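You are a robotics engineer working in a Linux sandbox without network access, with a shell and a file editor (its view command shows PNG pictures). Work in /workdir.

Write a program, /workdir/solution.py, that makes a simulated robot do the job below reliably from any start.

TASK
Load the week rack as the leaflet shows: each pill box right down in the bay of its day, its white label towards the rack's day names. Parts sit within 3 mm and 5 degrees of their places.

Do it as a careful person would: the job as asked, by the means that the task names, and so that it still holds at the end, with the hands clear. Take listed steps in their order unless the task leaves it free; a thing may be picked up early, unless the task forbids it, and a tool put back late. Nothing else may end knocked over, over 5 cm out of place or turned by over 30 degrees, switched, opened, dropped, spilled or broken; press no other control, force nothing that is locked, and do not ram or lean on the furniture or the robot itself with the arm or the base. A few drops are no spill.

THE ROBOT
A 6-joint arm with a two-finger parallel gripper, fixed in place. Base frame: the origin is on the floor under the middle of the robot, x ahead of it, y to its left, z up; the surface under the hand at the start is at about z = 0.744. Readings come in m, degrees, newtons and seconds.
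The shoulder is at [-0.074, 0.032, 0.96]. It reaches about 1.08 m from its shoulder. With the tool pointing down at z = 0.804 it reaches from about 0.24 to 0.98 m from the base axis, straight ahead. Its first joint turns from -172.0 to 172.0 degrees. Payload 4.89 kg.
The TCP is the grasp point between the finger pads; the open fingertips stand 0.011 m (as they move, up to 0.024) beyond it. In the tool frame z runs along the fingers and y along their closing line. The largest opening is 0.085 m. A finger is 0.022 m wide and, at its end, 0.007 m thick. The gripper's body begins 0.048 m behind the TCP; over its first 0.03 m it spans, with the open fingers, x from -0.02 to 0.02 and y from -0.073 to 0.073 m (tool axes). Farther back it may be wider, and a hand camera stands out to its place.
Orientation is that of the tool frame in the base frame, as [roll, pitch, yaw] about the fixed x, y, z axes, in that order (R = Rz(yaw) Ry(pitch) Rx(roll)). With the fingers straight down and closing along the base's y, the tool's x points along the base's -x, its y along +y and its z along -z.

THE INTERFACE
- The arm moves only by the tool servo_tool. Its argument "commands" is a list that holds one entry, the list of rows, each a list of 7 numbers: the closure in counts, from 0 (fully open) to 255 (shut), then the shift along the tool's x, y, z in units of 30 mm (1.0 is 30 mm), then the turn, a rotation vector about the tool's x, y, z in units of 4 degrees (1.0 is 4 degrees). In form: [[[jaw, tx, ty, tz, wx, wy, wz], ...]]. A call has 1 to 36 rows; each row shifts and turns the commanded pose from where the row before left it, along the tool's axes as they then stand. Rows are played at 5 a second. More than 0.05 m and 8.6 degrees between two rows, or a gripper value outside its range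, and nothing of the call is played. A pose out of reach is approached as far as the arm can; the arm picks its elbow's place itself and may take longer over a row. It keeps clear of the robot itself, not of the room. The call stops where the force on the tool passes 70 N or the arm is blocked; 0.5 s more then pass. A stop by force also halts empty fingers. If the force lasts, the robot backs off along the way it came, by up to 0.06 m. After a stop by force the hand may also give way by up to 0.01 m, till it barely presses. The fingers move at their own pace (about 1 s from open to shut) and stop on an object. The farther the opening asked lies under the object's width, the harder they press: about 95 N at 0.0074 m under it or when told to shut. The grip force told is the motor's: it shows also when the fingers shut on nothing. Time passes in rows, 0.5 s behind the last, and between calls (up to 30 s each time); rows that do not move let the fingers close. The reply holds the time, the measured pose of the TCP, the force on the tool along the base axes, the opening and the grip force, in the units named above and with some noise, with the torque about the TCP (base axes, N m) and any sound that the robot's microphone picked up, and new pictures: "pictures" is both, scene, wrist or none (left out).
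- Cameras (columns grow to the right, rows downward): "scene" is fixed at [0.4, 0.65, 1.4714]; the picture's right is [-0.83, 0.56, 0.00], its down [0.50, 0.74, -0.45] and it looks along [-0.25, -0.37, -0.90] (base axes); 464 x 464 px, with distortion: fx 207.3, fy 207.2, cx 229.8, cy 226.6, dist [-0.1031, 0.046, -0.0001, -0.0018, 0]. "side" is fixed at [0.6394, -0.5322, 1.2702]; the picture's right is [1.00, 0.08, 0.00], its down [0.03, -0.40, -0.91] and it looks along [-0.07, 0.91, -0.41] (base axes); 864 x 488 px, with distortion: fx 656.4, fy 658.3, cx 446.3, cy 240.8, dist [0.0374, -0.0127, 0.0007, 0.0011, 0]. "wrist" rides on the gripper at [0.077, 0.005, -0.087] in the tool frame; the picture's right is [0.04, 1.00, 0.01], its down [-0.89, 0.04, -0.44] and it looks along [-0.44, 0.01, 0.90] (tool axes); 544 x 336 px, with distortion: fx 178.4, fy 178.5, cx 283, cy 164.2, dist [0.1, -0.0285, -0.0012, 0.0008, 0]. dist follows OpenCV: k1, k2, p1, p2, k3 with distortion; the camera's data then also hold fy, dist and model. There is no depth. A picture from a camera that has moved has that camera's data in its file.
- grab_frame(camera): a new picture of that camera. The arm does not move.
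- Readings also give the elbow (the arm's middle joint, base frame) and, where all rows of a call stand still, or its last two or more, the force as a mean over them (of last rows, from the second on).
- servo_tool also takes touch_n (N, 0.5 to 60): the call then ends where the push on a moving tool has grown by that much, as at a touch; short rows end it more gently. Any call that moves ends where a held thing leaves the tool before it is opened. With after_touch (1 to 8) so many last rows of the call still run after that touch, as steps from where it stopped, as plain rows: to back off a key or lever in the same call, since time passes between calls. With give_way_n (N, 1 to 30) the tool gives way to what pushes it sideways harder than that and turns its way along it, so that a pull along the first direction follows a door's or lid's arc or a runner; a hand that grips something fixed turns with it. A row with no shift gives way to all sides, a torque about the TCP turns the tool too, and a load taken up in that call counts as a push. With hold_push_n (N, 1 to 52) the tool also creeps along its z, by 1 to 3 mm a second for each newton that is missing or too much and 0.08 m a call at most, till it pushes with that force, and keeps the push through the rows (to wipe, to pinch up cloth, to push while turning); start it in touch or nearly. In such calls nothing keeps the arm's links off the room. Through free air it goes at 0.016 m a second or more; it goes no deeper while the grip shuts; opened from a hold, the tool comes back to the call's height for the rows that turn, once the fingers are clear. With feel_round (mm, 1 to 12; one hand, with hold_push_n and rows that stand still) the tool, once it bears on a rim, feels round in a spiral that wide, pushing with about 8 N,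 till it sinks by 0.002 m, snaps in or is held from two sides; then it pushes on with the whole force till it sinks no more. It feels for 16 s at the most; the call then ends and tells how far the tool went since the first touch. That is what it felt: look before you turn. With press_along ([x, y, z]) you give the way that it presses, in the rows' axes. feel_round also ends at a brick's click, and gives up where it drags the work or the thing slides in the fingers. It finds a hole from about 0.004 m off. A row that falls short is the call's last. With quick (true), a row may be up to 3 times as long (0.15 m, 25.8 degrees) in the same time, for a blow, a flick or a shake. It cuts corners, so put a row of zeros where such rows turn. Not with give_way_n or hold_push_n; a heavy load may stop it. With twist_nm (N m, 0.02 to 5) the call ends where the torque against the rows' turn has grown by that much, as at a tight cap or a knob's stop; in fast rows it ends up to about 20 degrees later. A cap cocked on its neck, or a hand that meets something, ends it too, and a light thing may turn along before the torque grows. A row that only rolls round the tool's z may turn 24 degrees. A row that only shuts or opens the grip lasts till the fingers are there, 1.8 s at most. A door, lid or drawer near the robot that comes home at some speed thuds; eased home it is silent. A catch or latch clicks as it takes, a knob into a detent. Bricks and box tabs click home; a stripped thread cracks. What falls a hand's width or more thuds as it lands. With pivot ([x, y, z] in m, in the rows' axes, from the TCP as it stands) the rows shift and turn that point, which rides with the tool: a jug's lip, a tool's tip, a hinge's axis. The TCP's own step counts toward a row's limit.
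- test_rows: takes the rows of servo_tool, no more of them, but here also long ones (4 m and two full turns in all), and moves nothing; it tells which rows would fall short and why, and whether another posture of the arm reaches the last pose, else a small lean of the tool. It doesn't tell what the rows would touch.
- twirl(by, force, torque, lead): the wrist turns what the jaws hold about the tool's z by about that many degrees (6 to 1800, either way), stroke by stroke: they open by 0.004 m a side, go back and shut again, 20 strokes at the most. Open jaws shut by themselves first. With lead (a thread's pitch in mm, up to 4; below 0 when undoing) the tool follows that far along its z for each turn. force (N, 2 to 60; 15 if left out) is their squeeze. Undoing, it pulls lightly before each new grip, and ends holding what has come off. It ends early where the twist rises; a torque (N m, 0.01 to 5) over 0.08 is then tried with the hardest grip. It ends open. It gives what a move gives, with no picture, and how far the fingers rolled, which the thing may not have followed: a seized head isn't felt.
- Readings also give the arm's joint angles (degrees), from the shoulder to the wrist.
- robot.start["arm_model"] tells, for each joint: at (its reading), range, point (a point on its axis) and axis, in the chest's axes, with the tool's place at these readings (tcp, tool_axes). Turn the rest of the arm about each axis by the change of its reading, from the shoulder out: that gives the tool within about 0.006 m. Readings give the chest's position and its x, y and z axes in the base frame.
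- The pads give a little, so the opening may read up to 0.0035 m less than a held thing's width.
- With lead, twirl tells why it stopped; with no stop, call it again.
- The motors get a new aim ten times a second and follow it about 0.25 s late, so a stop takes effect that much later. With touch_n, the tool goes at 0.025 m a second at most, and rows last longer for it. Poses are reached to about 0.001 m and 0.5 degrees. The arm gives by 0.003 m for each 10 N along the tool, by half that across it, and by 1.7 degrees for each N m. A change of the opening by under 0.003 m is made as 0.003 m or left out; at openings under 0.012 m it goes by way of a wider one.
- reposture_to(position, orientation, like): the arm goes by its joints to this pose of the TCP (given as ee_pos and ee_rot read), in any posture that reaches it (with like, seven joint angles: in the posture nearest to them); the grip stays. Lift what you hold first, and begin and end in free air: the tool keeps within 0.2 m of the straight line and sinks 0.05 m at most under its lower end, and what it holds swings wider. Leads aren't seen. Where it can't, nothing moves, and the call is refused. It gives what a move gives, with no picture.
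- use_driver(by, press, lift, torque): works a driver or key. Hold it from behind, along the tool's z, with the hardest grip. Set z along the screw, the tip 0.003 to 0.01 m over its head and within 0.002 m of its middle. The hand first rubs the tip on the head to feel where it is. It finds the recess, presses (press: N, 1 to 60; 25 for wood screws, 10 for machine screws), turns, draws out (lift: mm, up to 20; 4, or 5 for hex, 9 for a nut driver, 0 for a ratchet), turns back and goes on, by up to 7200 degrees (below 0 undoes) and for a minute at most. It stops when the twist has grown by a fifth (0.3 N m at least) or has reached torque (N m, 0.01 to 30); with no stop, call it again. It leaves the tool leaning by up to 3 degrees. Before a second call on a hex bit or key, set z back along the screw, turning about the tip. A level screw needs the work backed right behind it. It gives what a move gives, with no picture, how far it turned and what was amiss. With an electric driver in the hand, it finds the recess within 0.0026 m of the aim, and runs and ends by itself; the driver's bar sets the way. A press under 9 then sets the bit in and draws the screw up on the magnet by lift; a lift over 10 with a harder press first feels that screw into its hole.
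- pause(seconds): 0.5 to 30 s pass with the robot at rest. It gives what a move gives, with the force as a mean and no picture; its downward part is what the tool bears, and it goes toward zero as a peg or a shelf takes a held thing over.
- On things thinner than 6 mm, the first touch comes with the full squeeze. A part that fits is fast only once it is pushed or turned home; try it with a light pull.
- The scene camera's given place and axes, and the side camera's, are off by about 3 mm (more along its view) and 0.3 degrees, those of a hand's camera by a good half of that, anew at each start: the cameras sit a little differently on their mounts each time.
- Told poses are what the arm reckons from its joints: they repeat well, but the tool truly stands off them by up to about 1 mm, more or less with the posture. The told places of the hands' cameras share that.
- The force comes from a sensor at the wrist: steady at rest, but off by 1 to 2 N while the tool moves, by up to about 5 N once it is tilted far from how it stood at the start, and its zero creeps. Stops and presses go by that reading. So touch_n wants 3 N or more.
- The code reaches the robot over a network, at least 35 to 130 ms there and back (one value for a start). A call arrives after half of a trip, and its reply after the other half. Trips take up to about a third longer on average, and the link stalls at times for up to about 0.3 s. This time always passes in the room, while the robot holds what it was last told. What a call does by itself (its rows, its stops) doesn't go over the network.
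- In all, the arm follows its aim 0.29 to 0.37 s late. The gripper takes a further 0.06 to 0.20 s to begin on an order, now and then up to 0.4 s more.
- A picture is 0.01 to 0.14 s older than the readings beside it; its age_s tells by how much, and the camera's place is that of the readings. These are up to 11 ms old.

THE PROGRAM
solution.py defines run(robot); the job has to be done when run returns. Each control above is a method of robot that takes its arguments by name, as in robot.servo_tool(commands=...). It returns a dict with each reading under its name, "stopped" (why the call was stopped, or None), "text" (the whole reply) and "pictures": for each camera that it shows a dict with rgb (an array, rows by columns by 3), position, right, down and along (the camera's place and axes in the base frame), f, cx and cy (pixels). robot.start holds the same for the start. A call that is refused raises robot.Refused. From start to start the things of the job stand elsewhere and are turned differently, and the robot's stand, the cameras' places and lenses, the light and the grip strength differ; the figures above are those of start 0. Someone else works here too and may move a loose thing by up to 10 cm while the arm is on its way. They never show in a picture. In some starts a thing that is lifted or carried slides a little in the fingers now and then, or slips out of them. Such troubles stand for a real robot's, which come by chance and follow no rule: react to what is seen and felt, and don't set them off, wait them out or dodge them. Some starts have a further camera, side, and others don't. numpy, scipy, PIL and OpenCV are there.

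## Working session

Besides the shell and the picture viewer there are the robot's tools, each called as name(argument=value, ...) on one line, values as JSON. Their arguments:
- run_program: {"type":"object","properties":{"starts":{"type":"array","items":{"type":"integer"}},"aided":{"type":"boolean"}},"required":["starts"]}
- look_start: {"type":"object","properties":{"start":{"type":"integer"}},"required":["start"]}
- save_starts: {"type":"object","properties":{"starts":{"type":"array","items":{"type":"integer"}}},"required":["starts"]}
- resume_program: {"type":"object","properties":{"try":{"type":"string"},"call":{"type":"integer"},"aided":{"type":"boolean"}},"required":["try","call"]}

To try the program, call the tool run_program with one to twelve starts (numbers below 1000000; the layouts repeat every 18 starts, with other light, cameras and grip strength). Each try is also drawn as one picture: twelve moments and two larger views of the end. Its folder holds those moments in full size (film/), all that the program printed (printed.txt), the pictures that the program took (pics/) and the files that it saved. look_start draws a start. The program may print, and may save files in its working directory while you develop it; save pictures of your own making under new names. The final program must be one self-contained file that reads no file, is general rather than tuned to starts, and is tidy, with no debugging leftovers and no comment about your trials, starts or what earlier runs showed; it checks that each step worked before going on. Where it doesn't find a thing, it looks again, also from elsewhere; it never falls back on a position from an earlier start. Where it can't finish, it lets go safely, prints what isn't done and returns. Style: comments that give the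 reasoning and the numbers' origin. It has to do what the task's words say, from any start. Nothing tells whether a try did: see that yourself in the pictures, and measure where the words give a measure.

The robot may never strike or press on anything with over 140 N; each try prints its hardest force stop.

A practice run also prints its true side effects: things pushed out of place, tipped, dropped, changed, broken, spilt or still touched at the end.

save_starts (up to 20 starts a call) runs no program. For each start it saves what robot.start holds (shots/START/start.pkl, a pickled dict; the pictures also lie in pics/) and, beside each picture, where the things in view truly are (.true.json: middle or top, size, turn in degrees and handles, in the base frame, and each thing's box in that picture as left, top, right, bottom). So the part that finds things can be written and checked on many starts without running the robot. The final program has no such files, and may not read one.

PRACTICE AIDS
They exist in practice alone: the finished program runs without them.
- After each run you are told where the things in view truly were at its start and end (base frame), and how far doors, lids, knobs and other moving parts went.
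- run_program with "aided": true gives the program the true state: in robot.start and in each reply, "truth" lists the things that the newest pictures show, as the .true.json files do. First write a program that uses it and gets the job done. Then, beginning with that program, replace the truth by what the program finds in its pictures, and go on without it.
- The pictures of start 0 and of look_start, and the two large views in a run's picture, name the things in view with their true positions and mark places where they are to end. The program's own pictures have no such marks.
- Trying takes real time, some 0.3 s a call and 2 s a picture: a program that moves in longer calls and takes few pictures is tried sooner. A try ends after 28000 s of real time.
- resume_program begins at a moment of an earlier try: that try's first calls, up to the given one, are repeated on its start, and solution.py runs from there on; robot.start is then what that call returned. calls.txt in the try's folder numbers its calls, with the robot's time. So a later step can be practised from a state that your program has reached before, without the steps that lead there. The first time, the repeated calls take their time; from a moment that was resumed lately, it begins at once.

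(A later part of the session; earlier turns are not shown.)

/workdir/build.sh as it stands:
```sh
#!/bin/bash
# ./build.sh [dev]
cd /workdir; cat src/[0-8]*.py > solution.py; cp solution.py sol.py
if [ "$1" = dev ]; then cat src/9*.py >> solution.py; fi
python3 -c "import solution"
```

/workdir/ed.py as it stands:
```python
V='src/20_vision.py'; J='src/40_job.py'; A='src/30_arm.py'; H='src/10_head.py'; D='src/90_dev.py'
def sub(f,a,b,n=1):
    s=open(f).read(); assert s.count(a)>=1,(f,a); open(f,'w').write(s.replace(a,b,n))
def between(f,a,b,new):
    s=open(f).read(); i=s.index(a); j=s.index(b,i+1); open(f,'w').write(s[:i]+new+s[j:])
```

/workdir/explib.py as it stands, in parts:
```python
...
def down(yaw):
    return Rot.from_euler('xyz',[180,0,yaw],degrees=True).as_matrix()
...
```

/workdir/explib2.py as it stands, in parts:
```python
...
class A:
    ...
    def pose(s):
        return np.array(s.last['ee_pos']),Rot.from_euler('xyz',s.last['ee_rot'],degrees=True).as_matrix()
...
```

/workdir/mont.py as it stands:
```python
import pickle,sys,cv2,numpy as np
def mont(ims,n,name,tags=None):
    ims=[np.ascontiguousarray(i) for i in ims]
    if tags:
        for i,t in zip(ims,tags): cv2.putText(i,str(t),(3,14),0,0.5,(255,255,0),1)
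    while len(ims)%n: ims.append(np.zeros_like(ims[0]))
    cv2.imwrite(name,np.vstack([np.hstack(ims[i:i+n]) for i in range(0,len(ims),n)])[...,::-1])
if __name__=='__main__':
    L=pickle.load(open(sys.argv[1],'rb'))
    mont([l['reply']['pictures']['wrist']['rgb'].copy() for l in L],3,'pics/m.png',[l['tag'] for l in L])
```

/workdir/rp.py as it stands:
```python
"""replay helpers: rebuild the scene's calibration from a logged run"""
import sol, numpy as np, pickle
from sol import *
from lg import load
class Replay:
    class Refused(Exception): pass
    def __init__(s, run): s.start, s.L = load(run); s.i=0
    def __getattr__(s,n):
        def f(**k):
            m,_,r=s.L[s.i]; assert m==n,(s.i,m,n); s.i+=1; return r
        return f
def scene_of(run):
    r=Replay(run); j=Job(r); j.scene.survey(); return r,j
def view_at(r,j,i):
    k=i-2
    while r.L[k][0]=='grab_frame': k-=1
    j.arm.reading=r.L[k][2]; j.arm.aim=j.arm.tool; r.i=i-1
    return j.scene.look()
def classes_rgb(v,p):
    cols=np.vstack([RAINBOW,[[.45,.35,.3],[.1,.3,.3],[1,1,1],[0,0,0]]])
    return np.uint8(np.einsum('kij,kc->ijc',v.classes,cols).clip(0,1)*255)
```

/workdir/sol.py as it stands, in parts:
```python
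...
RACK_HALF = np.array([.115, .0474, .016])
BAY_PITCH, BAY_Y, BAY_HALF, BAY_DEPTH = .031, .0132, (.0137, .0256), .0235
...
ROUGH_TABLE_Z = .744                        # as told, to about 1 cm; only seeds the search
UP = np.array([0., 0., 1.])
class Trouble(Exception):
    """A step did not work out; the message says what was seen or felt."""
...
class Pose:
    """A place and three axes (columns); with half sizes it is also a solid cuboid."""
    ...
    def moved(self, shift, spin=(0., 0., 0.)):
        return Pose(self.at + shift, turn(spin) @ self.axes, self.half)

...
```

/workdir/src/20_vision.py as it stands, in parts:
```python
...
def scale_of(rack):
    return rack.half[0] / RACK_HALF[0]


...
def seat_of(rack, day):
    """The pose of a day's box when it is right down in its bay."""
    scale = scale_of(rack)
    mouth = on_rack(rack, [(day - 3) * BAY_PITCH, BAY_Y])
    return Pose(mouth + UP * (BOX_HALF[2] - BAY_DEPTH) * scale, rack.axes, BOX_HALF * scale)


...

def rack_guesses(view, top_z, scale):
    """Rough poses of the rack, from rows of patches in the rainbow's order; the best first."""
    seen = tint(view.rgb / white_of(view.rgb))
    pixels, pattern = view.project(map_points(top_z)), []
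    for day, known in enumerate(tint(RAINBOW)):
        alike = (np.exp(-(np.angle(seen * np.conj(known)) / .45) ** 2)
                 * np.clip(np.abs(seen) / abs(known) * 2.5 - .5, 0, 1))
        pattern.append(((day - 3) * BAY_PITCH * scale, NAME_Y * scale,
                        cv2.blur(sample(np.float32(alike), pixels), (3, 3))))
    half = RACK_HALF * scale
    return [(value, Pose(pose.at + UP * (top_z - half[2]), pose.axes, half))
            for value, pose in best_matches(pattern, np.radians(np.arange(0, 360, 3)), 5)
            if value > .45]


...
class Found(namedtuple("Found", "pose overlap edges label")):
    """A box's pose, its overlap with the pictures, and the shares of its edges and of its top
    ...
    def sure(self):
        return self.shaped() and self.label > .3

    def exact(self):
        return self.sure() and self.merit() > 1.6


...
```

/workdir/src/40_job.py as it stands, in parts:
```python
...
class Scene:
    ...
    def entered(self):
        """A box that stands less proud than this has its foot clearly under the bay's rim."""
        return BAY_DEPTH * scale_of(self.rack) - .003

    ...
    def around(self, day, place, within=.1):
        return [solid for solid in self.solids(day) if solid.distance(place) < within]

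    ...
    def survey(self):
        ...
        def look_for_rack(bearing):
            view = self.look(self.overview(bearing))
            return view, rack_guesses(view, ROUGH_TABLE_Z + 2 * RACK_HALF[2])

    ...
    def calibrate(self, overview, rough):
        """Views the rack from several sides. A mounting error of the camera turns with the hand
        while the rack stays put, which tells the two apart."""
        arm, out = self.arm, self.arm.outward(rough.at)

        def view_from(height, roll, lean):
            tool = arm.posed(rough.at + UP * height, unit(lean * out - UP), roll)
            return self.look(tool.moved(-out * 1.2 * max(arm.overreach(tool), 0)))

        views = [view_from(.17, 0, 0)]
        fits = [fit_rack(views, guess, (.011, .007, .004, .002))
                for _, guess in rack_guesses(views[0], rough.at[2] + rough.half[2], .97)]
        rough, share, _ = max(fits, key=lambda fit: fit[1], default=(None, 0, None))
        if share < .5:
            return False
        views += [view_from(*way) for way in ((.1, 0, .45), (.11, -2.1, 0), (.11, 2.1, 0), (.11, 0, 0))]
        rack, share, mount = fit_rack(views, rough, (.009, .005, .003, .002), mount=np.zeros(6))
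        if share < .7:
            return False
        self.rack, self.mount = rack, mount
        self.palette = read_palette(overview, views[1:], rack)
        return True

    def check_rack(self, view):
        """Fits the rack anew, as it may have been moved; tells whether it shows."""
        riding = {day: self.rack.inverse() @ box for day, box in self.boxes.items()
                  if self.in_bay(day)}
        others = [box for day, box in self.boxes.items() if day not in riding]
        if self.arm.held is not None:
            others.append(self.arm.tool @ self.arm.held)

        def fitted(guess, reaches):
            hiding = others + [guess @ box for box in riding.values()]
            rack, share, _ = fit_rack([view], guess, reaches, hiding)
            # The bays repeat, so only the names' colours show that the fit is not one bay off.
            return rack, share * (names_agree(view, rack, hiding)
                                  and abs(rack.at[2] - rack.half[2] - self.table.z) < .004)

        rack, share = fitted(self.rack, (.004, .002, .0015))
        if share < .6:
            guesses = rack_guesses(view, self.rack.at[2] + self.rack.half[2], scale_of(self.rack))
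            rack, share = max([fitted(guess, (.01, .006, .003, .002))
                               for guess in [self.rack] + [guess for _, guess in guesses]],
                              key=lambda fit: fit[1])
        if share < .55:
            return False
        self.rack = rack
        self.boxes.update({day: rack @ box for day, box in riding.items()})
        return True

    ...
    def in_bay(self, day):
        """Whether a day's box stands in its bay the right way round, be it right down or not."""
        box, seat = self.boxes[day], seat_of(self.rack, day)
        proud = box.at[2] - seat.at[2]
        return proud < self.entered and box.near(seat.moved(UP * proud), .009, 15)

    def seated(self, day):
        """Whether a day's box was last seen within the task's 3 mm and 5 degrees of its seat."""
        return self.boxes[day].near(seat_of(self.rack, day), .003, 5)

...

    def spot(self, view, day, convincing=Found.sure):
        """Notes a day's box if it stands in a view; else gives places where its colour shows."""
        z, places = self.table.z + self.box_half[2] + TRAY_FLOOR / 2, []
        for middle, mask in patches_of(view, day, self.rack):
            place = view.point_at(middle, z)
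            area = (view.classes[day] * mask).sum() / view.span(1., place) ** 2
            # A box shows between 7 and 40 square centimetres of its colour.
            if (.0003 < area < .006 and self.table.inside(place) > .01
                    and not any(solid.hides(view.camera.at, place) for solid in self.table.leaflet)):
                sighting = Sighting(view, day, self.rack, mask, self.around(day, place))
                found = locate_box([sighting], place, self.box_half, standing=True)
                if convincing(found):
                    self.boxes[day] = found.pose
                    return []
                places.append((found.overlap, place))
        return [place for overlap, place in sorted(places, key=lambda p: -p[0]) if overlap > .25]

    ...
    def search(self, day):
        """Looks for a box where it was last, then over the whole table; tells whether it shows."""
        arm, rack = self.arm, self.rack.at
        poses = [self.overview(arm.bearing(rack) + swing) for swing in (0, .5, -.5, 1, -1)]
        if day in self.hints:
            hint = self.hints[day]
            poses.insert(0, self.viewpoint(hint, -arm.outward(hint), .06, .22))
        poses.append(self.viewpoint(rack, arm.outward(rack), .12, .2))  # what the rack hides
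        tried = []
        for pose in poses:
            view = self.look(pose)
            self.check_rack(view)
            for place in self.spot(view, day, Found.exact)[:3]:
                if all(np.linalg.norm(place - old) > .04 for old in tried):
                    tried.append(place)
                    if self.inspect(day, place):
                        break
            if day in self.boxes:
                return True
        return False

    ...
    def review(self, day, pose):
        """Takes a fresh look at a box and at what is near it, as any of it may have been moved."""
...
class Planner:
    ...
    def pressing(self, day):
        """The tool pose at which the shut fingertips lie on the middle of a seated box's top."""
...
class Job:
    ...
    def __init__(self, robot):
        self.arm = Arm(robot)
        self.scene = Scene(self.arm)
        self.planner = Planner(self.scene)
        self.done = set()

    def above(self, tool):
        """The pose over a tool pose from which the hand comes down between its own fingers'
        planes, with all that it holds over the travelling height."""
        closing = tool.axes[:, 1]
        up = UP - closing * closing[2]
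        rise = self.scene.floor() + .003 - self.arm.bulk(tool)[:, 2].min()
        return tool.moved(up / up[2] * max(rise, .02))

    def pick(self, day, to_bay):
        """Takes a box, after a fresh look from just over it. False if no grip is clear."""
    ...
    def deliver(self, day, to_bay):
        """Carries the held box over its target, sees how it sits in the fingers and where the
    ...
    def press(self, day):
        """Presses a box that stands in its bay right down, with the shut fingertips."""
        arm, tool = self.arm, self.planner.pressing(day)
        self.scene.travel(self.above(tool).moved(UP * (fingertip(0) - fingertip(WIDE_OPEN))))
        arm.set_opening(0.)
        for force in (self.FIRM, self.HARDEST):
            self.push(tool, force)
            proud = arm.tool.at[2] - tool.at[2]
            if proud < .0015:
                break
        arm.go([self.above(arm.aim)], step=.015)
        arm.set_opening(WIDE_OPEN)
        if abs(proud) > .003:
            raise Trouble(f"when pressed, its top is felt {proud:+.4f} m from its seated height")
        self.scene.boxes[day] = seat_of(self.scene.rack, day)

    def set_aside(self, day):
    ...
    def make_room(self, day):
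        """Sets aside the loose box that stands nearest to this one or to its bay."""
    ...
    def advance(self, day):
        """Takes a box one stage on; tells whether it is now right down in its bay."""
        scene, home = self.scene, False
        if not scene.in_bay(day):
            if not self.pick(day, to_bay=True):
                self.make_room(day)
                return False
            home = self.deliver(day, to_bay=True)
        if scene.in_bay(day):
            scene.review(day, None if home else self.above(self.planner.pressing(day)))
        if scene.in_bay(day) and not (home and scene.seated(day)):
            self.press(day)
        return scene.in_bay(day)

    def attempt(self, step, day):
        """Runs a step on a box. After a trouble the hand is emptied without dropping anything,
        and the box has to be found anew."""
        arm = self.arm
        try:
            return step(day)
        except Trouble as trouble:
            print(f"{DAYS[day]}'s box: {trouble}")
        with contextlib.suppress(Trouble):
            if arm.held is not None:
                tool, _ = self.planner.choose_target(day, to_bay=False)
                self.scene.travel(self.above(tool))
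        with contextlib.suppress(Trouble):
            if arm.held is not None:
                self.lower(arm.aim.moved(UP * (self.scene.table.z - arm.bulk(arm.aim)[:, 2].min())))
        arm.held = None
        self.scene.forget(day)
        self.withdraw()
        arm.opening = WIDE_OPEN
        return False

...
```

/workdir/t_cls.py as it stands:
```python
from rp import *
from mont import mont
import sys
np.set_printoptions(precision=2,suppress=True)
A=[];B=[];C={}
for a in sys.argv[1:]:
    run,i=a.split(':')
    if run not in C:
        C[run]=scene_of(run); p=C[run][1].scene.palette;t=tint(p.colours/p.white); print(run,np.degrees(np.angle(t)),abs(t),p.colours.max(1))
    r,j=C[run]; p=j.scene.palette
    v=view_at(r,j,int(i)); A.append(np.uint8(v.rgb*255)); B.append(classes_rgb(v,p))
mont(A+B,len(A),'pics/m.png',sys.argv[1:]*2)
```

```bash
cd /workdir && python3 - <<'E'
from ed import *
sub(V,'''def rack_guesses(view, top_z, scale):
    """Rough poses of the rack, from rows of patches in the rainbow's order; the best first."""''',
'''def rack_guesses(view, top_z, scale=.97, least=.45):
    """Rough poses of the rack, from rows of patches in the rainbow's order; the best first.
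    A row that is wholly in sight rates over 0.8, and chance rows in a room up to about 0.55."""''')
sub(V,'''    return [(value, Pose(pose.at + UP * (top_z - half[2]), pose.axes, half))''','''    return [Pose(pose.at + UP * (top_z - half[2]), pose.axes, half)''')
sub(V,'''            if value > .45]''','''            if value > least]''')
sub(J,'''rack_guesses(view, ROUGH_TABLE_Z + 2 * RACK_HALF[2])''','''rack_guesses(view, ROUGH_TABLE_Z + 2 * RACK_HALF[2], least=.6)''')
sub(J,'''for _, guess in rack_guesses(views[0], rough.at[2] + rough.half[2], .97)]''','''for guess in rack_guesses(views[0], rough.at[2] + rough.half[2])]''')
sub(J,'''            rack, share = max([fitted(guess, (.01, .006, .003, .002))
                               for guess in [self.rack] + [guess for _, guess in guesses]],
                              key=lambda fit: fit[1])''','''            fits = [fitted(guess, (.01, .006, .003, .002)) for guess in [self.rack, *guesses]]
            rack, share = max(fits, key=lambda fit: fit[1])''')
# ghost guard
sub(J,'''    def spot(self, view, day, convincing=Found.sure):''','''    def spot(self, view, day, strict=False):''')
sub(J,'''                if convincing(found):
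                    self.boxes[day] = found.pose''','''                # Another box's shaded side can pass for this colour, though never for an exact fit.
                taken = self.around(day, found.pose.at, within=0)
                if found.exact() or (found.sure() and not (strict or taken)):
                    self.boxes[day] = found.pose''')
sub(J,'''self.spot(view, day, Found.exact)[:3]''','''self.spot(view, day, strict=True)[:3]''')
# entry
sub(J,'''        """A box that stands less proud than this has its foot clearly under the bay's rim."""
        return BAY_DEPTH * scale_of(self.rack) - .003''','''        """A box that stands less proud than this is in its bay: the mark lies half way from the
        rim to where a tight bay begins to grip."""
        return BAY_DEPTH * scale_of(self.rack) - .0012''')
sub(J,'''        """Presses a box that stands in its bay right down, with the shut fingertips."""''','''        """Presses on a box in its bay with the shut fingertips; tells whether it is right down."""''')
sub(J,'''        if abs(proud) > .003:
            raise Trouble(f"when pressed, its top is felt {proud:+.4f} m from its seated height")
        self.scene.boxes[day] = seat_of(self.scene.rack, day)
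''','''        if proud < -.003:
            raise Trouble("it is not felt in its bay")
        self.scene.boxes[day] = seat_of(self.scene.rack, day).moved(UP * proud * (proud > .003))
        return proud < .003
''')
between(J,'''        scene, home = self.scene, False
        if not scene.in_bay(day):''','''    def attempt''','''        scene, home = self.scene, False
        if not scene.in_bay(day) or day in self.jammed:
            self.jammed.discard(day)
            if not self.pick(day, to_bay=True):
                self.make_room(day)
                return False
            home = self.deliver(day, to_bay=True)
        if scene.in_bay(day):
            scene.review(day, None if home else self.above(self.planner.pressing(day)))
        if scene.in_bay(day) and not (home and scene.seated(day)) and not self.press(day):
            self.jammed.add(day)
            return False
        return scene.in_bay(day)

''')
sub(J,'''        self.done = set()
''','''        self.done = set()
        self.jammed = set()                 # would not be pressed down, so are to be put in anew
''')
E
./build.sh dev; cat t_plan.py
```

```text
from rp import *
import sys,time
from multiprocessing import Pool
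def chain(j,day):
    sc,pl,arm=j.scene,j.planner,j.arm; out=[]
    for k in range(6):
        g=pl.choose_grip(day,True)
        if g is None:
            near=[o for o,b in sc.boxes.items() if o!=day and not sc.in_bay(o) and b.distance(sc.boxes[day].at)<.12]
            if near: sc.boxes.pop(min(near,key=lambda o:sc.boxes[o].distance(sc.boxes[day].at))); out.append('room'); continue
            return out+['NONE']
        arm.held=g.tool.inverse()@sc.boxes.pop(day); arm.held_width=g.width
        arm.reading=dict(arm.reading,ee_pos=g.tool.at,ee_rot=Rotation.from_matrix(g.tool.axes).as_euler('xyz',True))
        tool,bay=pl.choose_target(day,True); sc.boxes[day]=tool@arm.held; arm.held=None
        out.append(f'{g.width*1000:.0f}/{np.degrees(lean_of(g.tool)):.0f}>{np.degrees(lean_of(tool)):.0f}')
        if bay: return out
    return out+['LOOP']
def work(run):
    r,j=scene_of(run); sc=j.scene; B=dict(sc.boxes); rng=np.random.default_rng(1); res=[]; bare0=sc.table.bare.copy(); eye=sc.overview(j.arm.outward(sc.rack.at)).outer([.077,0,-.087])
    while len(res)<N:
        day=int(rng.choice(list(B))); sc.boxes={d:(seat_of(sc.rack,d) if d<day else b) for d,b in B.items() if d!=day}
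        way=[(0,1,0),(0,-1,0),(0,1,0),(0,-1,0),(1,0,0),(-1,0,0),(0,2,0),(0,0,0)][rng.integers(8)]
        t=rng.choice([0,0,rng.random(),1]); p=B[day].at*(1-t)+t*seat_of(sc.rack,day).at+rng.normal(size=3)*.045; p[2]=sc.table.z
        b=Pose(p,turn(UP*rng.uniform(0,6.3))@turn(np.array(way)*np.pi/2),sc.box_half); b=b.moved(UP*b.extent(UP))
        if sc.table.ground(p[None])[0]>sc.table.z: b=b.moved(UP*.005)
        pts=b.outer(SKIN[0])
        if min(s.distance(pts).min() for s in sc.solids()+sc.table.leaflet)<0 or sc.table.inside(p)<.02: continue
        if FAR and np.linalg.norm((p-j.arm.base)[:2])<.96 and min(s.distance(pts).min() for s in [sc.rack]+sc.table.leaflet)>.015: continue
        sc.table.bare=bare0.copy()
        for q in B.values():
            if q.at[2]-q.half[2]-sc.table.z<.002 and bare0[q.distance(sc.table.points)<.06].mean()>.5: sc.table.bare|=q.hides(eye,sc.table.points)|(q.distance(sc.table.points)<.008)
        sc.boxes[day]=b; info=f'{run} d{day} {way} r={np.linalg.norm((p-j.arm.base)[:2]):.2f} rack={sc.rack.distance(pts).min():.3f} leaf={min([s.distance(pts).min() for s in sc.table.leaflet]+[9]):.3f} tray={b.at[2]-b.extent(UP)-sc.table.z:.3f}'
        res.append((chain(j,day),info))
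    return res
import os; FAR=os.environ.get('FAR')
N=int(sys.argv[1])
if __name__=='__main__':
    R=sum(Pool(2).map(work,sys.argv[2:]),[])
    import collections; print(collections.Counter(len(c) if c[-1] not in('NONE','LOOP') else c[-1] for c,_ in R))
    for c,i in R:
        if c[-1] in('NONE','LOOP'): print(c,i)
```

run_program(starts=[24,19,25,29,30,31,32,34,35,36,37,40], aided=true)

```text
start 24: the program ran to its end; ended at 293 s after 150 calls; force stops 0; side effects: none; picture: runs/013_start24/film.png
truly, at the start (base frame, m): week rack middle [0.501, 0.484, 0.748], turned -52.0 degrees; monday pill box middle [0.829, 0.216, 0.762], turned 7.0 degrees; tuesday pill box middle [0.277, 0.877, 0.762], turned 138.0 degrees; wednesday pill box middle [0.348, 0.708, 0.767], turned -10.0 degrees; thursday pill box middle [0.72, 0.309, 0.767], turned -159.0 degrees; friday pill box middle [0.292, 0.651, 0.767], turned 172.0 degrees; saturday pill box middle [0.759, 0.424, 0.767], turned -32.0 degrees; sunday pill box middle [0.329, 0.796, 0.767], turned 31.0 degrees; chemist tray middle [0.731, 0.36, 0.739], turned -38.0 degrees
truly, at the end (base frame, m): week rack middle [0.502, 0.485, 0.748], turned -52.0 degrees; monday pill box middle [0.457, 0.563, 0.77], turned -52.0 degrees; tuesday pill box middle [0.476, 0.54, 0.77], turned -52.0 degrees; wednesday pill box middle [0.494, 0.517, 0.77], turned -51.0 degrees; thursday pill box middle [0.513, 0.493, 0.77], turned -52.0 degrees; friday pill box middle [0.531, 0.47, 0.77], turned -52.0 degrees; saturday pill box middle [0.549, 0.447, 0.77], turned -52.0 degrees; sunday pill box middle [0.568, 0.423, 0.77], turned -52.0 degrees; chemist tray middle [0.731, 0.36, 0.739],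 turned -38.0 degrees; pill box tray middle [0.305, 0.717, 0.739], turned -58.0 degrees
All seven boxes are right down in their bays.

start 19: the program ran to its end; ended at 553 s after 260 calls; force stops 0; side effects: none; picture: runs/013_start19/film.png
truly, at the start (base frame, m): week rack middle [0.572, 0.452, 0.761], turned 118.0 degrees; monday pill box middle [0.374, 0.766, 0.78], turned 114.0 degrees; tuesday pill box middle [0.793, 0.248, 0.78], turned 89.0 degrees; wednesday pill box middle [0.469, 0.799, 0.78], turned 80.0 degrees; thursday pill box middle [0.734, 0.286, 0.78], turned 104.0 degrees; friday pill box middle [0.658, 0.214, 0.78], turned 173.0 degrees; saturday pill box middle [0.416, 0.738, 0.78], turned -62.0 degrees; sunday pill box middle [0.343, 0.846, 0.78], turned -27.0 degrees; chemist tray middle [0.724, 0.244, 0.752], turned -62.0 degrees
truly, at the end (base frame, m): week rack middle [0.573, 0.452, 0.761], turned 118.0 degrees; monday pill box middle [0.603, 0.364, 0.784], turned 117.0 degrees; tuesday pill box middle [0.589, 0.391, 0.785], turned 118.0 degrees; wednesday pill box middle [0.575, 0.418, 0.784], turned 118.0 degrees; thursday pill box middle [0.561, 0.445, 0.784], turned 118.0 degrees; friday pill box middle [0.547, 0.473, 0.784], turned 118.0 degrees; saturday pill box middle [0.532, 0.5, 0.785], turned 118.0 degrees; sunday pill box middle [0.518, 0.527, 0.784], turned 118.0 degrees; chemist tray middle [0.724, 0.244, 0.752], turned -62.0 degrees; pill rack leaflet middle [0.777, 0.666, 0.878], turned -61.0 degrees
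Monday's box: something heavy comes up with it
All seven boxes are right down in their bays.

start 25: the program ran to its end; ended at 347 s after 180 calls; force stops 0; side effects: none; picture: runs/013_start25/film.png
truly, at the start (base frame, m): week rack middle [0.44, 0.716, 0.748], turned -128.0 degrees; monday pill box middle [0.875, 0.486, 0.761], turned 44.0 degrees; tuesday pill box middle [0.203, 0.797, 0.766], turned -139.0 degrees; wednesday pill box middle [0.363, 0.813, 0.761], turned -58.0 degrees; thursday pill box middle [0.156, 0.86, 0.766], turned -115.0 degrees; friday pill box middle [0.692, 0.537, 0.766], turned -101.0 degrees; saturday pill box middle [0.671, 0.436, 0.766], turned 8.0 degrees; sunday pill box middle [0.179, 0.961, 0.766], turned -151.0 degrees; chemist tray middle [0.699, 0.47, 0.739], turned -31.0 degrees
truly, at the end (base frame, m): week rack middle [0.44, 0.716, 0.748], turned -128.0 degrees; monday pill box middle [0.503, 0.776, 0.769], turned -128.0 degrees; tuesday pill box middle [0.485, 0.753, 0.769], turned -128.0 degrees; wednesday pill box middle [0.468, 0.731, 0.769], turned -128.0 degrees; thursday pill box middle [0.45, 0.708, 0.769], turned -128.0 degrees; friday pill box middle [0.432, 0.686, 0.769], turned -128.0 degrees; saturday pill box middle [0.414, 0.663, 0.769], turned -128.0 degrees; sunday pill box middle [0.397, 0.64, 0.769], turned -128.0 degrees; pill rack leaflet middle [0.665, 0.851, 0.866], turned -45.0 degrees; pill box tray middle [0.19, 0.862, 0.739], turned -36.0 degrees; chemist tray middle [0.699, 0.47, 0.739], turned -31.0 degrees
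All seven boxes are right down in their bays.

start 29: the program ran to its end; ended at 359 s after 171 calls; force stops 0; side effects: none; picture: runs/013_start29/film.png
truly, at the start (base frame, m): week rack middle [0.642, 0.578, 0.764], turned 39.0 degrees; monday pill box middle [0.428, 0.806, 0.783], turned 64.0 degrees; tuesday pill box middle [0.852, 0.207, 0.783], turned -124.0 degrees; wednesday pill box middle [0.498, 0.754, 0.783], turned -102.0 degrees; thursday pill box middle [0.783, 0.276, 0.783], turned -118.0 degrees; friday pill box middle [0.532, 0.658, 0.778], turned -75.0 degrees; saturday pill box middle [0.74, 0.236, 0.783], turned -59.0 degrees; sunday pill box middle [0.515, 0.81, 0.783], turned -34.0 degrees; pill box tray middle [0.45, 0.78, 0.755], turned -66.0 degrees
truly, at the end (base frame, m): week rack middle [0.643, 0.579, 0.764], turned 39.0 degrees; monday pill box middle [0.562, 0.532, 0.787], turned 39.0 degrees; tuesday pill box middle [0.586, 0.551, 0.787], turned 39.0 degrees; wednesday pill box middle [0.61, 0.57, 0.787], turned 39.0 degrees; thursday pill box middle [0.634, 0.59, 0.787], turned 40.0 degrees; friday pill box middle [0.658, 0.609, 0.787], turned 40.0 degrees; saturday pill box middle [0.682, 0.628, 0.787], turned 39.0 degrees; sunday pill box middle [0.706, 0.648, 0.787], turned 39.0 degrees; pill box tray middle [0.45, 0.78, 0.755], turned -66.0 degrees; pill rack leaflet middle [0.879, 0.687, 0.881], turned -58.0 degrees; chemist tray middle [0.806, 0.237, 0.755], turned -69.0 degrees
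All seven boxes are right down in their bays.

start 30: the program ran to its end; ended at 341 s after 174 calls; force stops 0; side effects: none; picture: runs/013_start30/film.png
truly, at the start (base frame, m): week rack middle [0.544, 0.614, 0.755], turned -26.0 degrees; monday pill box middle [0.909, 0.346, 0.769], turned 57.0 degrees; tuesday pill box middle [0.339, 0.842, 0.774], turned -76.0 degrees; wednesday pill box middle [0.49, 0.798, 0.769], turned 95.0 degrees; thursday pill box middle [0.456, 0.886, 0.774], turned 109.0 degrees; friday pill box middle [0.441, 0.747, 0.769], turned 118.0 degrees; saturday pill box middle [0.787, 0.483, 0.774], turned -173.0 degrees; sunday pill box middle [0.71, 0.379, 0.774], turned 55.0 degrees
truly, at the end (base frame, m): week rack middle [0.544, 0.614, 0.755], turned -26.0 degrees; monday pill box middle [0.469, 0.667, 0.778], turned -27.0 degrees; tuesday pill box middle [0.496, 0.653, 0.778], turned -26.0 degrees; wednesday pill box middle [0.523, 0.64, 0.778], turned -26.0 degrees; thursday pill box middle [0.551, 0.626, 0.778], turned -27.0 degrees; friday pill box middle [0.578, 0.613, 0.778], turned -26.0 degrees; saturday pill box middle [0.605, 0.6, 0.778], turned -27.0 degrees; sunday pill box middle [0.632, 0.587, 0.778], turned -26.0 degrees; chemist tray middle [0.723, 0.424, 0.746], turned -71.0 degrees; pill rack leaflet middle [0.8, 0.755, 0.872], turned -54.0 degrees
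truly, parts that move: white card box lid flap turns from 90 (shut) to 0 (open) degrees: 0 at the start, 0 to 0 on the way, 0 at the end
All seven boxes are right down in their bays.

start 31: the program ran to its end; ended at 451 s after 218 calls; force stops 0; side effects: none; picture: runs/013_start31/film.png
truly, at the start (base frame, m): week rack middle [0.495, 0.675, 0.765], turned -107.0 degrees; monday pill box middle [0.799, 0.523, 0.784], turned -171.0 degrees; tuesday pill box middle [0.66, 0.494, 0.784], turned -80.0 degrees; wednesday pill box middle [0.417, 0.893, 0.778], turned 54.0 degrees; thursday pill box middle [0.206, 0.891, 0.784], turned 102.0 degrees; friday pill box middle [0.346, 0.818, 0.778], turned 57.0 degrees; saturday pill box middle [0.744, 0.572, 0.784], turned -161.0 degrees; sunday pill box middle [0.252, 0.995, 0.784], turned 177.0 degrees
truly, at the end (base frame, m): week rack middle [0.495, 0.675, 0.765], turned -107.0 degrees; monday pill box middle [0.534, 0.759, 0.787], turned -107.0 degrees; tuesday pill box middle [0.526, 0.73, 0.787], turned -107.0 degrees; wednesday pill box middle [0.517, 0.7, 0.787], turned -106.0 degrees; thursday pill box middle [0.508, 0.671, 0.787], turned -107.0 degrees; friday pill box middle [0.5, 0.642, 0.787], turned -107.0 degrees; saturday pill box middle [0.491, 0.613, 0.787], turned -107.0 degrees; sunday pill box middle [0.483, 0.584, 0.787], turned -107.0 degrees; chemist tray middle [0.709, 0.533, 0.756], turned -78.0 degrees; pill rack leaflet middle [0.744, 0.851, 0.882], turned -40.0 degrees
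Saturday's box: it slipped out of the fingers
Saturday's box: it does not show in the fingers as expected
All seven boxes are right down in their bays.

start 32: the program ran to its end; ended at 350 s after 178 calls; force stops 0; side effects: none; picture: runs/013_start32/film.png
truly, at the start (base frame, m): week rack middle [0.404, 0.636, 0.764], turned -6.0 degrees; monday pill box middle [0.759, 0.508, 0.778], turned -126.0 degrees; tuesday pill box middle [0.238, 0.829, 0.783], turned -157.0 degrees; wednesday pill box middle [0.304, 0.875, 0.783], turned 127.0 degrees; thursday pill box middle [0.617, 0.583, 0.778], turned -119.0 degrees; friday pill box middle [0.187, 0.876, 0.783], turned -70.0 degrees; saturday pill box middle [0.578, 0.396, 0.783], turned -78.0 degrees; sunday pill box middle [0.267, 0.959, 0.783], turned -2.0 degrees
truly, at the end (base frame, m): week rack middle [0.404, 0.636, 0.764], turned -6.0 degrees; monday pill box middle [0.315, 0.661, 0.788], turned -6.0 degrees; tuesday pill box middle [0.345, 0.657, 0.787], turned -6.0 degrees; wednesday pill box middle [0.375, 0.654, 0.787], turned -6.0 degrees; thursday pill box middle [0.406, 0.651, 0.787], turned -6.0 degrees; friday pill box middle [0.436, 0.647, 0.787], turned -6.0 degrees; saturday pill box middle [0.467, 0.644, 0.787], turned -6.0 degrees; sunday pill box middle [0.497, 0.641, 0.787], turned -7.0 degrees; chemist tray middle [0.626, 0.392, 0.755], turned -41.0 degrees; pill rack leaflet middle [0.648, 0.798, 0.881], turned -27.0 degrees; pill box tray middle [0.266, 0.885, 0.755], turned -62.0 degrees
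All seven boxes are right down in their bays.

start 34: the program ran to its end; ended at 362 s after 174 calls; force stops 0; side effects: none; picture: runs/013_start34/film.png
truly, at the start (base frame, m): week rack middle [0.353, 0.753, 0.756], turned -113.0 degrees; monday pill box middle [0.199, 0.923, 0.775], turned 78.0 degrees; tuesday pill box middle [0.646, 0.512, 0.775], turned -33.0 degrees; wednesday pill box middle [0.182, 0.859, 0.775], turned -171.0 degrees; thursday pill box middle [0.593, 0.651, 0.77], turned -55.0 degrees; friday pill box middle [0.127, 0.993, 0.775], turned 58.0 degrees; saturday pill box middle [0.046, 0.876, 0.775], turned 28.0 degrees; sunday pill box middle [0.758, 0.476, 0.775], turned -172.0 degrees
truly, at the end (base frame, m): week rack middle [0.353, 0.753, 0.756], turned -113.0 degrees; monday pill box middle [0.4, 0.83, 0.779], turned -113.0 degrees; tuesday pill box middle [0.389, 0.802, 0.779], turned -113.0 degrees; wednesday pill box middle [0.377, 0.775, 0.779], turned -112.0 degrees; thursday pill box middle [0.366, 0.748, 0.778], turned -112.0 degrees; friday pill box middle [0.354, 0.72, 0.779], turned -112.0 degrees; saturday pill box middle [0.343, 0.692, 0.779], turned -113.0 degrees; sunday pill box middle [0.332, 0.665, 0.779], turned -112.0 degrees; pill box tray middle [0.136, 0.917, 0.747], turned -24.0 degrees; pill rack leaflet middle [0.623, 0.895, 0.874], turned -32.0 degrees
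All seven boxes are right down in their bays.

start 35: the program ran to its end; ended at 1191 s after 404 calls; force stops 0; side effects: none; picture: runs/013_start35/film.png
truly, at the start (base frame, m): week rack middle [0.396, 0.604, 0.755], turned 83.0 degrees; monday pill box middle [0.704, 0.491, 0.774], turned 17.0 degrees; tuesday pill box middle [0.048, 0.794, 0.774], turned 133.0 degrees; wednesday pill box middle [0.296, 0.851, 0.769], turned -53.0 degrees; thursday pill box middle [0.599, 0.487, 0.774], turned -126.0 degrees; friday pill box middle [0.16, 0.794, 0.774], turned 109.0 degrees; saturday pill box middle [0.107, 0.907, 0.774], turned -140.0 degrees; sunday pill box middle [0.64, 0.401, 0.774], turned 161.0 degrees; chemist tray middle [0.639, 0.459, 0.747], turned -33.0 degrees
truly, at the end (base frame, m): week rack middle [0.396, 0.604, 0.755], turned 83.0 degrees; monday pill box middle [0.373, 0.519, 0.777], turned 84.0 degrees; tuesday pill box middle [0.376, 0.548, 0.777], turned 83.0 degrees; wednesday pill box middle [0.379, 0.577, 0.777], turned 83.0 degrees; thursday pill box middle [0.383, 0.606, 0.777], turned 83.0 degrees; friday pill box middle [0.386, 0.635, 0.777], turned 84.0 degrees; saturday pill box middle [0.39, 0.663, 0.777], turned 82.0 degrees; sunday pill box middle [0.393, 0.692, 0.777], turned 83.0 degrees; chemist tray middle [0.639, 0.459, 0.747], turned -33.0 degrees
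Thursday's box: it does not show where it was
Thursday's box: it does not show where it was
Thursday's box: it does not show where it was
Thursday's box: it does not show where it was
Thursday's box: it does not show where it was
Thursday's box: no grip on it is clear
Thursday's box: no grip on it is clear
Thursday's box: it does not show where it was
Thursday's box is nowhere to be seen
Thursday's box: no grip on it is clear
Thursday's box is nowhere to be seen
Not seen right down in their bays: Thursday

start 36: the program ran to its end; ended at 334 s after 169 calls; force stops 0; side effects: none; picture: runs/013_start36/film.png
truly, at the start (base frame, m): week rack middle [0.584, 0.381, 0.76], turned -148.0 degrees; monday pill box middle [0.905, 0.137, 0.774], turned 123.0 degrees; tuesday pill box middle [0.43, 0.716, 0.779], turned -97.0 degrees; wednesday pill box middle [0.492, 0.612, 0.774], turned -49.0 degrees; thursday pill box middle [0.411, 0.62, 0.779], turned -178.0 degrees; friday pill box middle [0.816, 0.265, 0.779], turned 38.0 degrees; saturday pill box middle [0.33, 0.682, 0.779], turned 21.0 degrees; sunday pill box middle [0.704, 0.139, 0.779], turned -96.0 degrees; chemist tray middle [0.733, 0.216, 0.751], turned -37.0 degrees
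truly, at the end (base frame, m): week rack middle [0.584, 0.381, 0.76], turned -148.0 degrees; monday pill box middle [0.67, 0.418, 0.783], turned -148.0 degrees; tuesday pill box middle [0.644, 0.402, 0.783], turned -148.0 degrees; wednesday pill box middle [0.618, 0.385, 0.783], turned -147.0 degrees; thursday pill box middle [0.592, 0.369, 0.783], turned -148.0 degrees; friday pill box middle [0.566, 0.352, 0.783], turned -148.0 degrees; saturday pill box middle [0.54, 0.336, 0.783], turned -148.0 degrees; sunday pill box middle [0.514, 0.32, 0.783], turned -147.0 degrees; chemist tray middle [0.733, 0.216, 0.751], turned -37.0 degrees
All seven boxes are right down in their bays.

start 37: the program ran to its end; ended at 310 s after 151 calls; force stops 0; side effects: none; picture: runs/013_start37/film.png
truly, at the start (base frame, m): week rack middle [0.572, 0.452, 0.761], turned 118.0 degrees; monday pill box middle [0.374, 0.767, 0.78], turned 114.0 degrees; tuesday pill box middle [0.792, 0.249, 0.78], turned 89.0 degrees; wednesday pill box middle [0.469, 0.799, 0.78], turned 80.0 degrees; thursday pill box middle [0.734, 0.287, 0.78], turned 104.0 degrees; friday pill box middle [0.658, 0.214, 0.78], turned 173.0 degrees; saturday pill box middle [0.415, 0.738, 0.78], turned -62.0 degrees; sunday pill box middle [0.343, 0.846, 0.78], turned -27.0 degrees; chemist tray middle [0.724, 0.245, 0.752], turned -62.0 degrees
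truly, at the end (base frame, m): week rack middle [0.572, 0.452, 0.761], turned 118.0 degrees; monday pill box middle [0.602, 0.364, 0.784], turned 118.0 degrees; tuesday pill box middle [0.588, 0.392, 0.784], turned 118.0 degrees; wednesday pill box middle [0.574, 0.418, 0.784], turned 118.0 degrees; thursday pill box middle [0.559, 0.446, 0.784], turned 117.0 degrees; friday pill box middle [0.545, 0.473, 0.784], turned 117.0 degrees; saturday pill box middle [0.531, 0.5, 0.784], turned 118.0 degrees; sunday pill box middle [0.517, 0.528, 0.784], turned 117.0 degrees; chemist tray middle [0.724, 0.245, 0.752], turned -62.0 degrees; pill rack leaflet middle [0.777, 0.667, 0.878], turned -61.0 degrees
All seven boxes are right down in their bays.

start 40: the program ran to its end; ended at 313 s after 154 calls; force stops 0; side effects: none; picture: runs/013_start40/film.png
truly, at the start (base frame, m): week rack middle [0.339, 0.719, 0.762], turned -178.0 degrees; monday pill box middle [0.781, 0.458, 0.78], turned 119.0 degrees; tuesday pill box middle [0.668, 0.418, 0.78], turned 172.0 degrees; wednesday pill box middle [0.175, 0.854, 0.78], turned 150.0 degrees; thursday pill box middle [0.515, 0.595, 0.775], turned 24.0 degrees; friday pill box middle [0.087, 0.779, 0.78], turned -31.0 degrees; saturday pill box middle [0.046, 0.824, 0.78], turned 67.0 degrees; sunday pill box middle [0.017, 0.96, 0.775], turned 122.0 degrees
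truly, at the end (base frame, m): week rack middle [0.339, 0.719, 0.762], turned -178.0 degrees; monday pill box middle [0.427, 0.71, 0.784], turned -178.0 degrees; tuesday pill box middle [0.398, 0.708, 0.784], turned -178.0 degrees; wednesday pill box middle [0.369, 0.707, 0.784], turned -177.0 degrees; thursday pill box middle [0.339, 0.706, 0.784], turned -178.0 degrees; friday pill box middle [0.31, 0.705, 0.784], turned -178.0 degrees; saturday pill box middle [0.281, 0.704, 0.784], turned -178.0 degrees; sunday pill box middle [0.252, 0.702, 0.784], turned -178.0 degrees; pill box tray middle [0.089, 0.836, 0.753], turned -39.0 degrees; pill rack leaflet middle [0.48, 0.958, 0.88], turned -31.0 degrees
All seven boxes are right down in their bays.
```

```bash
cd /workdir && grep "spot 3\|inspect 3\|locate6\|refit 3\|PRINT\|held 3\|bay 3\|home 3\|grip 3" runs/013_start35/dev.txt | cut -c1-170 | head -48; echo; grep -B22 -A1 "heavy" runs/013_start19/dev.txt | cut -c1-170; echo;  grep -B3 "does not show" runs/013_start31/dev.txt | cut -c1-170
```

```text
[21] spot 3 -> () (12, Found(<600.8 489.2 769.4|0.0 0.0 -126.4> ov0.68 ed0.79 lb0.35))
[23] refit 3 -> True (1, Found(<599.6 487.1 773.0|0.0 0.0 -125.5> ov0.77 ed0.96 lb1.00))
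[95] choose_grip 3 True -> (<599.6 487.1 795.8|-180.0 0.0 -125.5>, 0.0461, 0.0641) 
[97] refit 3 -> False (13, Found(<599.0 487.5 772.3|0.0 0.0 -125.5> ov0.76 ed0.77 lb0.15))
[97] PRINT Thursday's box: it does not show where it was
[101] spot 3 -> ([0.6066 0.4836 0.771 ]) (12, Found(<613.8 489.7 771.8|0.0 0.0 138.8> ov0.86 ed0.56 lb0.25))
[105] locate6 2 Found(<599.0 487.3 774.4|-179.5 1.3 -125.3> ov0.64 ed0.70 lb0.00)
[107] locate6 3 Found(<595.6 489.9 773.7|-91.4 0.2 53.5> ov0.70 ed0.72 lb0.00)
[109] locate6 4 Found(<598.9 487.2 773.2|0.2 0.4 -125.6> ov0.78 ed0.82 lb0.57)
[109] inspect 3 -> True (90, <598.9 487.2 773.2|0.0 0.0 -125.6>)
[109] choose_grip 3 True -> (<598.9 487.2 795.9|-180.0 0.0 -125.6>, 0.0461, 0.0641) 
[111] refit 3 -> False (13, Found(<599.0 487.6 772.6|0.0 0.0 -125.7> ov0.79 ed0.78 lb0.20))
[111] PRINT Thursday's box: it does not show where it was
[115] spot 3 -> ([0.6059 0.4836 0.771 ]) (12, Found(<613.8 490.2 769.8|0.0 0.0 142.1> ov0.86 ed0.54 lb0.25))
[119] locate6 2 Found(<598.7 487.1 775.0|-179.5 0.9 -125.5> ov0.63 ed0.68 lb0.00)
[121] locate6 3 Found(<598.7 486.9 773.6|0.2 0.3 -125.7> ov0.80 ed0.74 lb0.47)
[123] locate6 4 Found(<598.7 487.0 773.2|0.3 0.3 -125.6> ov0.79 ed0.77 lb0.57)
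[123] inspect 3 -> True (90, <598.7 487.0 773.2|0.0 0.0 -125.6>)
[123] choose_grip 3 True -> (<598.7 487.0 795.9|-180.0 0.0 -125.6>, 0.0461, 0.0641) 
[125] refit 3 -> False (13, Found(<599.0 487.6 772.4|0.0 0.0 -125.4> ov0.77 ed0.76 lb0.15))
[125] PRINT Thursday's box: it does not show where it was
[129] spot 3 -> ([0.6066 0.4837 0.771 ]) (12, Found(<614.5 490.6 770.2|0.0 0.0 144.4> ov0.86 ed0.50 lb0.10))
[133] locate6 2 Found(<598.5 487.5 774.3|179.3 1.1 -125.6> ov0.64 ed0.68 lb0.00)
[135] locate6 3 Found(<596.3 489.2 776.1|-96.9 1.8 51.0> ov0.70 ed0.69 lb0.00)
[137] locate6 4 Found(<598.6 487.3 773.3|-0.2 0.4 -126.0> ov0.78 ed0.77 lb0.46)
[137] inspect 3 -> True (90, <598.6 487.3 773.3|-0.0 0.0 -126.0>)
[137] choose_grip 3 True -> (<598.6 487.3 796.1|180.0 -0.0 -126.0>, 0.0461, 0.0641) 
[139] refit 3 -> True (1, Found(<599.0 487.3 772.5|-0.0 0.0 -125.6> ov0.81 ed0.89 lb0.70))
[139] choose_grip 3 True -> (<599.0 487.3 795.3|180.0 0.0 -125.6>, 0.0461, 0.0641) 
[145] measure_held 3 -> None ((1, Found(<385.6 603.0 850.0|-0.4 0.1 83.2> ov0.89 ed0.92 lb0.80)), <-0.4 0.3 23.2|179.5 0.2 0.2>)
[148] measure_held 3 -> None ((4, Found(<384.0 606.6 806.5|-0.1 -0.5 83.2> ov0.91 ed0.73 lb0.55)), <-0.4 0.3 23.5|179.5 0.2 0.2>)
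[151] measure_held 3 -> None ((4, Found(<383.2 605.7 792.1|-0.2 0.0 82.9> ov0.90 ed0.76 lb0.60)), <-0.4 0.3 23.0|179.5 0.2 0.2>)
[151] enter_bay 3 -> True <-0.5 -0.2 15.7|-0.4 0.4 0.2>
[152] push_home 3 -> False <0.4 -0.5 -5.0|-0.2 -0.4 0.2>
[156] refit 3 -> True (1, Found(<383.6 604.8 775.1|-0.0 -0.0 85.0> ov0.83 ed0.84 lb0.70))
[237] refit 3 -> True (17, Found(<369.9 617.7 770.7|0.0 0.0 173.3> ov0.67 ed0.63 lb0.40))
[239] refit 3 -> False (13, Found(<370.8 623.5 768.8|0.0 0.0 170.4> ov0.71 ed0.90 lb0.00))
[241] refit 3 -> False (13, Found(<369.4 591.1 770.4|0.0 0.0 1.8> ov0.88 ed0.82 lb0.00))
[241] choose_grip 3 True -> (<368.6 606.7 800.9|-180.0 0.0 -96.7>, 0.0240, 0.0420) 
[243] refit 3 -> False (13, Found(<378.8 627.5 770.1|0.0 0.0 152.7> ov0.74 ed0.83 lb0.00))
[243] PRINT Thursday's box: it does not show where it was
[247] spot 3 -> ([0.3751 0.613  0.771 ]) (12, Found(<373.7 598.6 771.0|0.0 0.0 -1.5> ov0.91 ed0.69 lb0.00))
[251] locate6 2 Found(<371.0 602.8 778.3|163.1 -4.0 177.3> ov0.79 ed0.79 lb0.00)
[253] locate6 3 Found(<373.2 602.5 778.9|-125.9 3.9 168.5> ov0.72 ed0.70 lb0.00)
[255] locate6 4 Found(<372.7 603.6 775.6|-159.1 -1.6 -9.6> ov0.69 ed0.71 lb0.00)
[258] locate6 5 Found(<372.8 604.0 779.1|133.9 0.4 -3.1> ov0.80 ed0.61 lb0.00)
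[258] inspect 3 -> True (120, <372.8 604.0 779.1|133.9 0.4 -3.1>)
[258] choose_grip 3 True -> (<372.9 599.8 821.9|179.6 18.0 -93.2>, 0.0240, 0.0420) 

[190] seated 6 -> True <-0.6 -0.9 1.3|-0.0 0.0 -0.2>
[192] check_rack -> True (1, (<570.7 451.1 762.0|0.0 0.0 117.6>, 0.8929, []))
[192] refit 0 -> True (1, Found(<603.9 365.2 786.5|0.0 0.0 117.8> ov0.95 ed0.87 lb1.00))
[192] seated 0 -> False <0.0 -2.6 2.4|0.0 0.0 0.2>
[192] refit 3 -> True (1, Found(<562.2 445.6 787.1|0.0 0.0 115.6> ov0.85 ed0.76 lb0.75))
[192] seated 3 -> False <-1.0 -2.9 3.0|0.0 0.0 -2.0>
[192] refit 4 -> True (13, Found(<548.3 472.7 787.1|0.0 0.0 115.2> ov0.69 ed0.74 lb0.80))
[192] seated 4 -> False <-1.0 -3.2 3.0|0.0 0.0 -2.4>
[192] refit 5 -> False (17, Found(<533.9 500.2 784.5|0.0 0.0 117.8> ov0.46 ed0.67 lb0.70))
[195] check_rack -> True (1, (<570.5 451.6 762.2|0.0 0.0 117.7>, 0.8448, []))
[195] refit 0 -> True (17, Found(<609.9 377.5 779.8|0.0 0.0 27.2> ov0.78 ed0.64 lb0.50))
[195] seated 0 -> False <7.6 -13.5 -4.6|0.0 0.0 -90.4>
[195] refit 3 -> True (1, Found(<560.8 448.1 787.6|0.0 0.0 119.0> ov0.89 ed0.89 lb1.00))
[195] seated 3 -> False <1.4 -2.8 3.2|0.0 0.0 1.4>
[195] refit 4 -> True (1, Found(<547.3 474.8 787.8|0.0 0.0 119.0> ov0.88 ed0.90 lb1.00))
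[195] seated 4 -> False <0.7 -3.2 3.5|0.0 0.0 1.3>
[195] refit 5 -> True (1, Found(<533.3 501.8 787.8|0.0 0.0 117.9> ov0.93 ed0.85 lb1.00))
[195] seated 5 -> False <0.6 -3.4 3.5|0.0 0.0 0.2>
[195] choose_grip 0 True -> (<615.7 366.2 806.8|180.0 0.0 117.2>, 0.0256, 0.0436) 
[197] check_rack -> True (1, (<570.5 451.0 761.6|0.0 0.0 117.9>, 0.7895, []))
[197] refit 0 -> True (13, Found(<603.2 364.9 785.1|0.0 0.0 118.8> ov0.91 ed0.94 lb1.00))
[197] choose_grip 0 True -> (<603.2 364.9 809.2|180.0 0.0 118.8>, 0.0492, 0.0672) 
[204] PRINT Monday's box: something heavy comes up with it
[208] check_rack -> True (7, (<571.4 450.2 762.4|0.0 0.0 118.0>, 0.5798, []))

[149] refit 5 -> True (1, Found(<664.4 506.6 767.9|125.0 -90.0 1.6> ov0.93 ed0.98 lb0.00))
[149] choose_grip 5 True -> (<669.9 499.3 786.9|-180.0 -60.0 126.7>, 0.0489, 0.0669) 
[153] choose_target 5 True -> (<686.0 356.0 788.2|-180.0 29.9 -135.0>, False) 
[155] PRINT Saturday's box: it does not show in the fingers as expected
```

```bash
cd /workdir && python3 t_cls.py 013_start35:97 013_start35:237 013_start19:192 013_start31:155
```

```text
013_start35 [  -6.32   23.09   53.45   97.79 -140.69  -93.73  -40.94   27.6   152.42] [0.65 0.63 0.6  0.5  0.54 0.46 0.36 0.34 0.13] [0.91 0.99 1.   0.62 0.65 0.61 0.99 0.95 0.59]
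013_start19 [   9.21   29.22   50.96  107.42 -135.92  -91.74  -22.1    36.42  140.74] [0.72 0.76 0.71 0.48 0.54 0.44 0.36 0.42 0.19] [0.74 0.88 0.89 0.57 0.6  0.53 0.91 0.79 0.59]
013_start31 [   0.28   25.11   48.14  109.12 -141.29  -96.36  -35.75   32.77  137.01] [0.62 0.69 0.66 0.48 0.64 0.5  0.38 0.39 0.19] [0.79 0.98 0.99 0.61 0.65 0.59 0.91 0.77 0.5 ]
```

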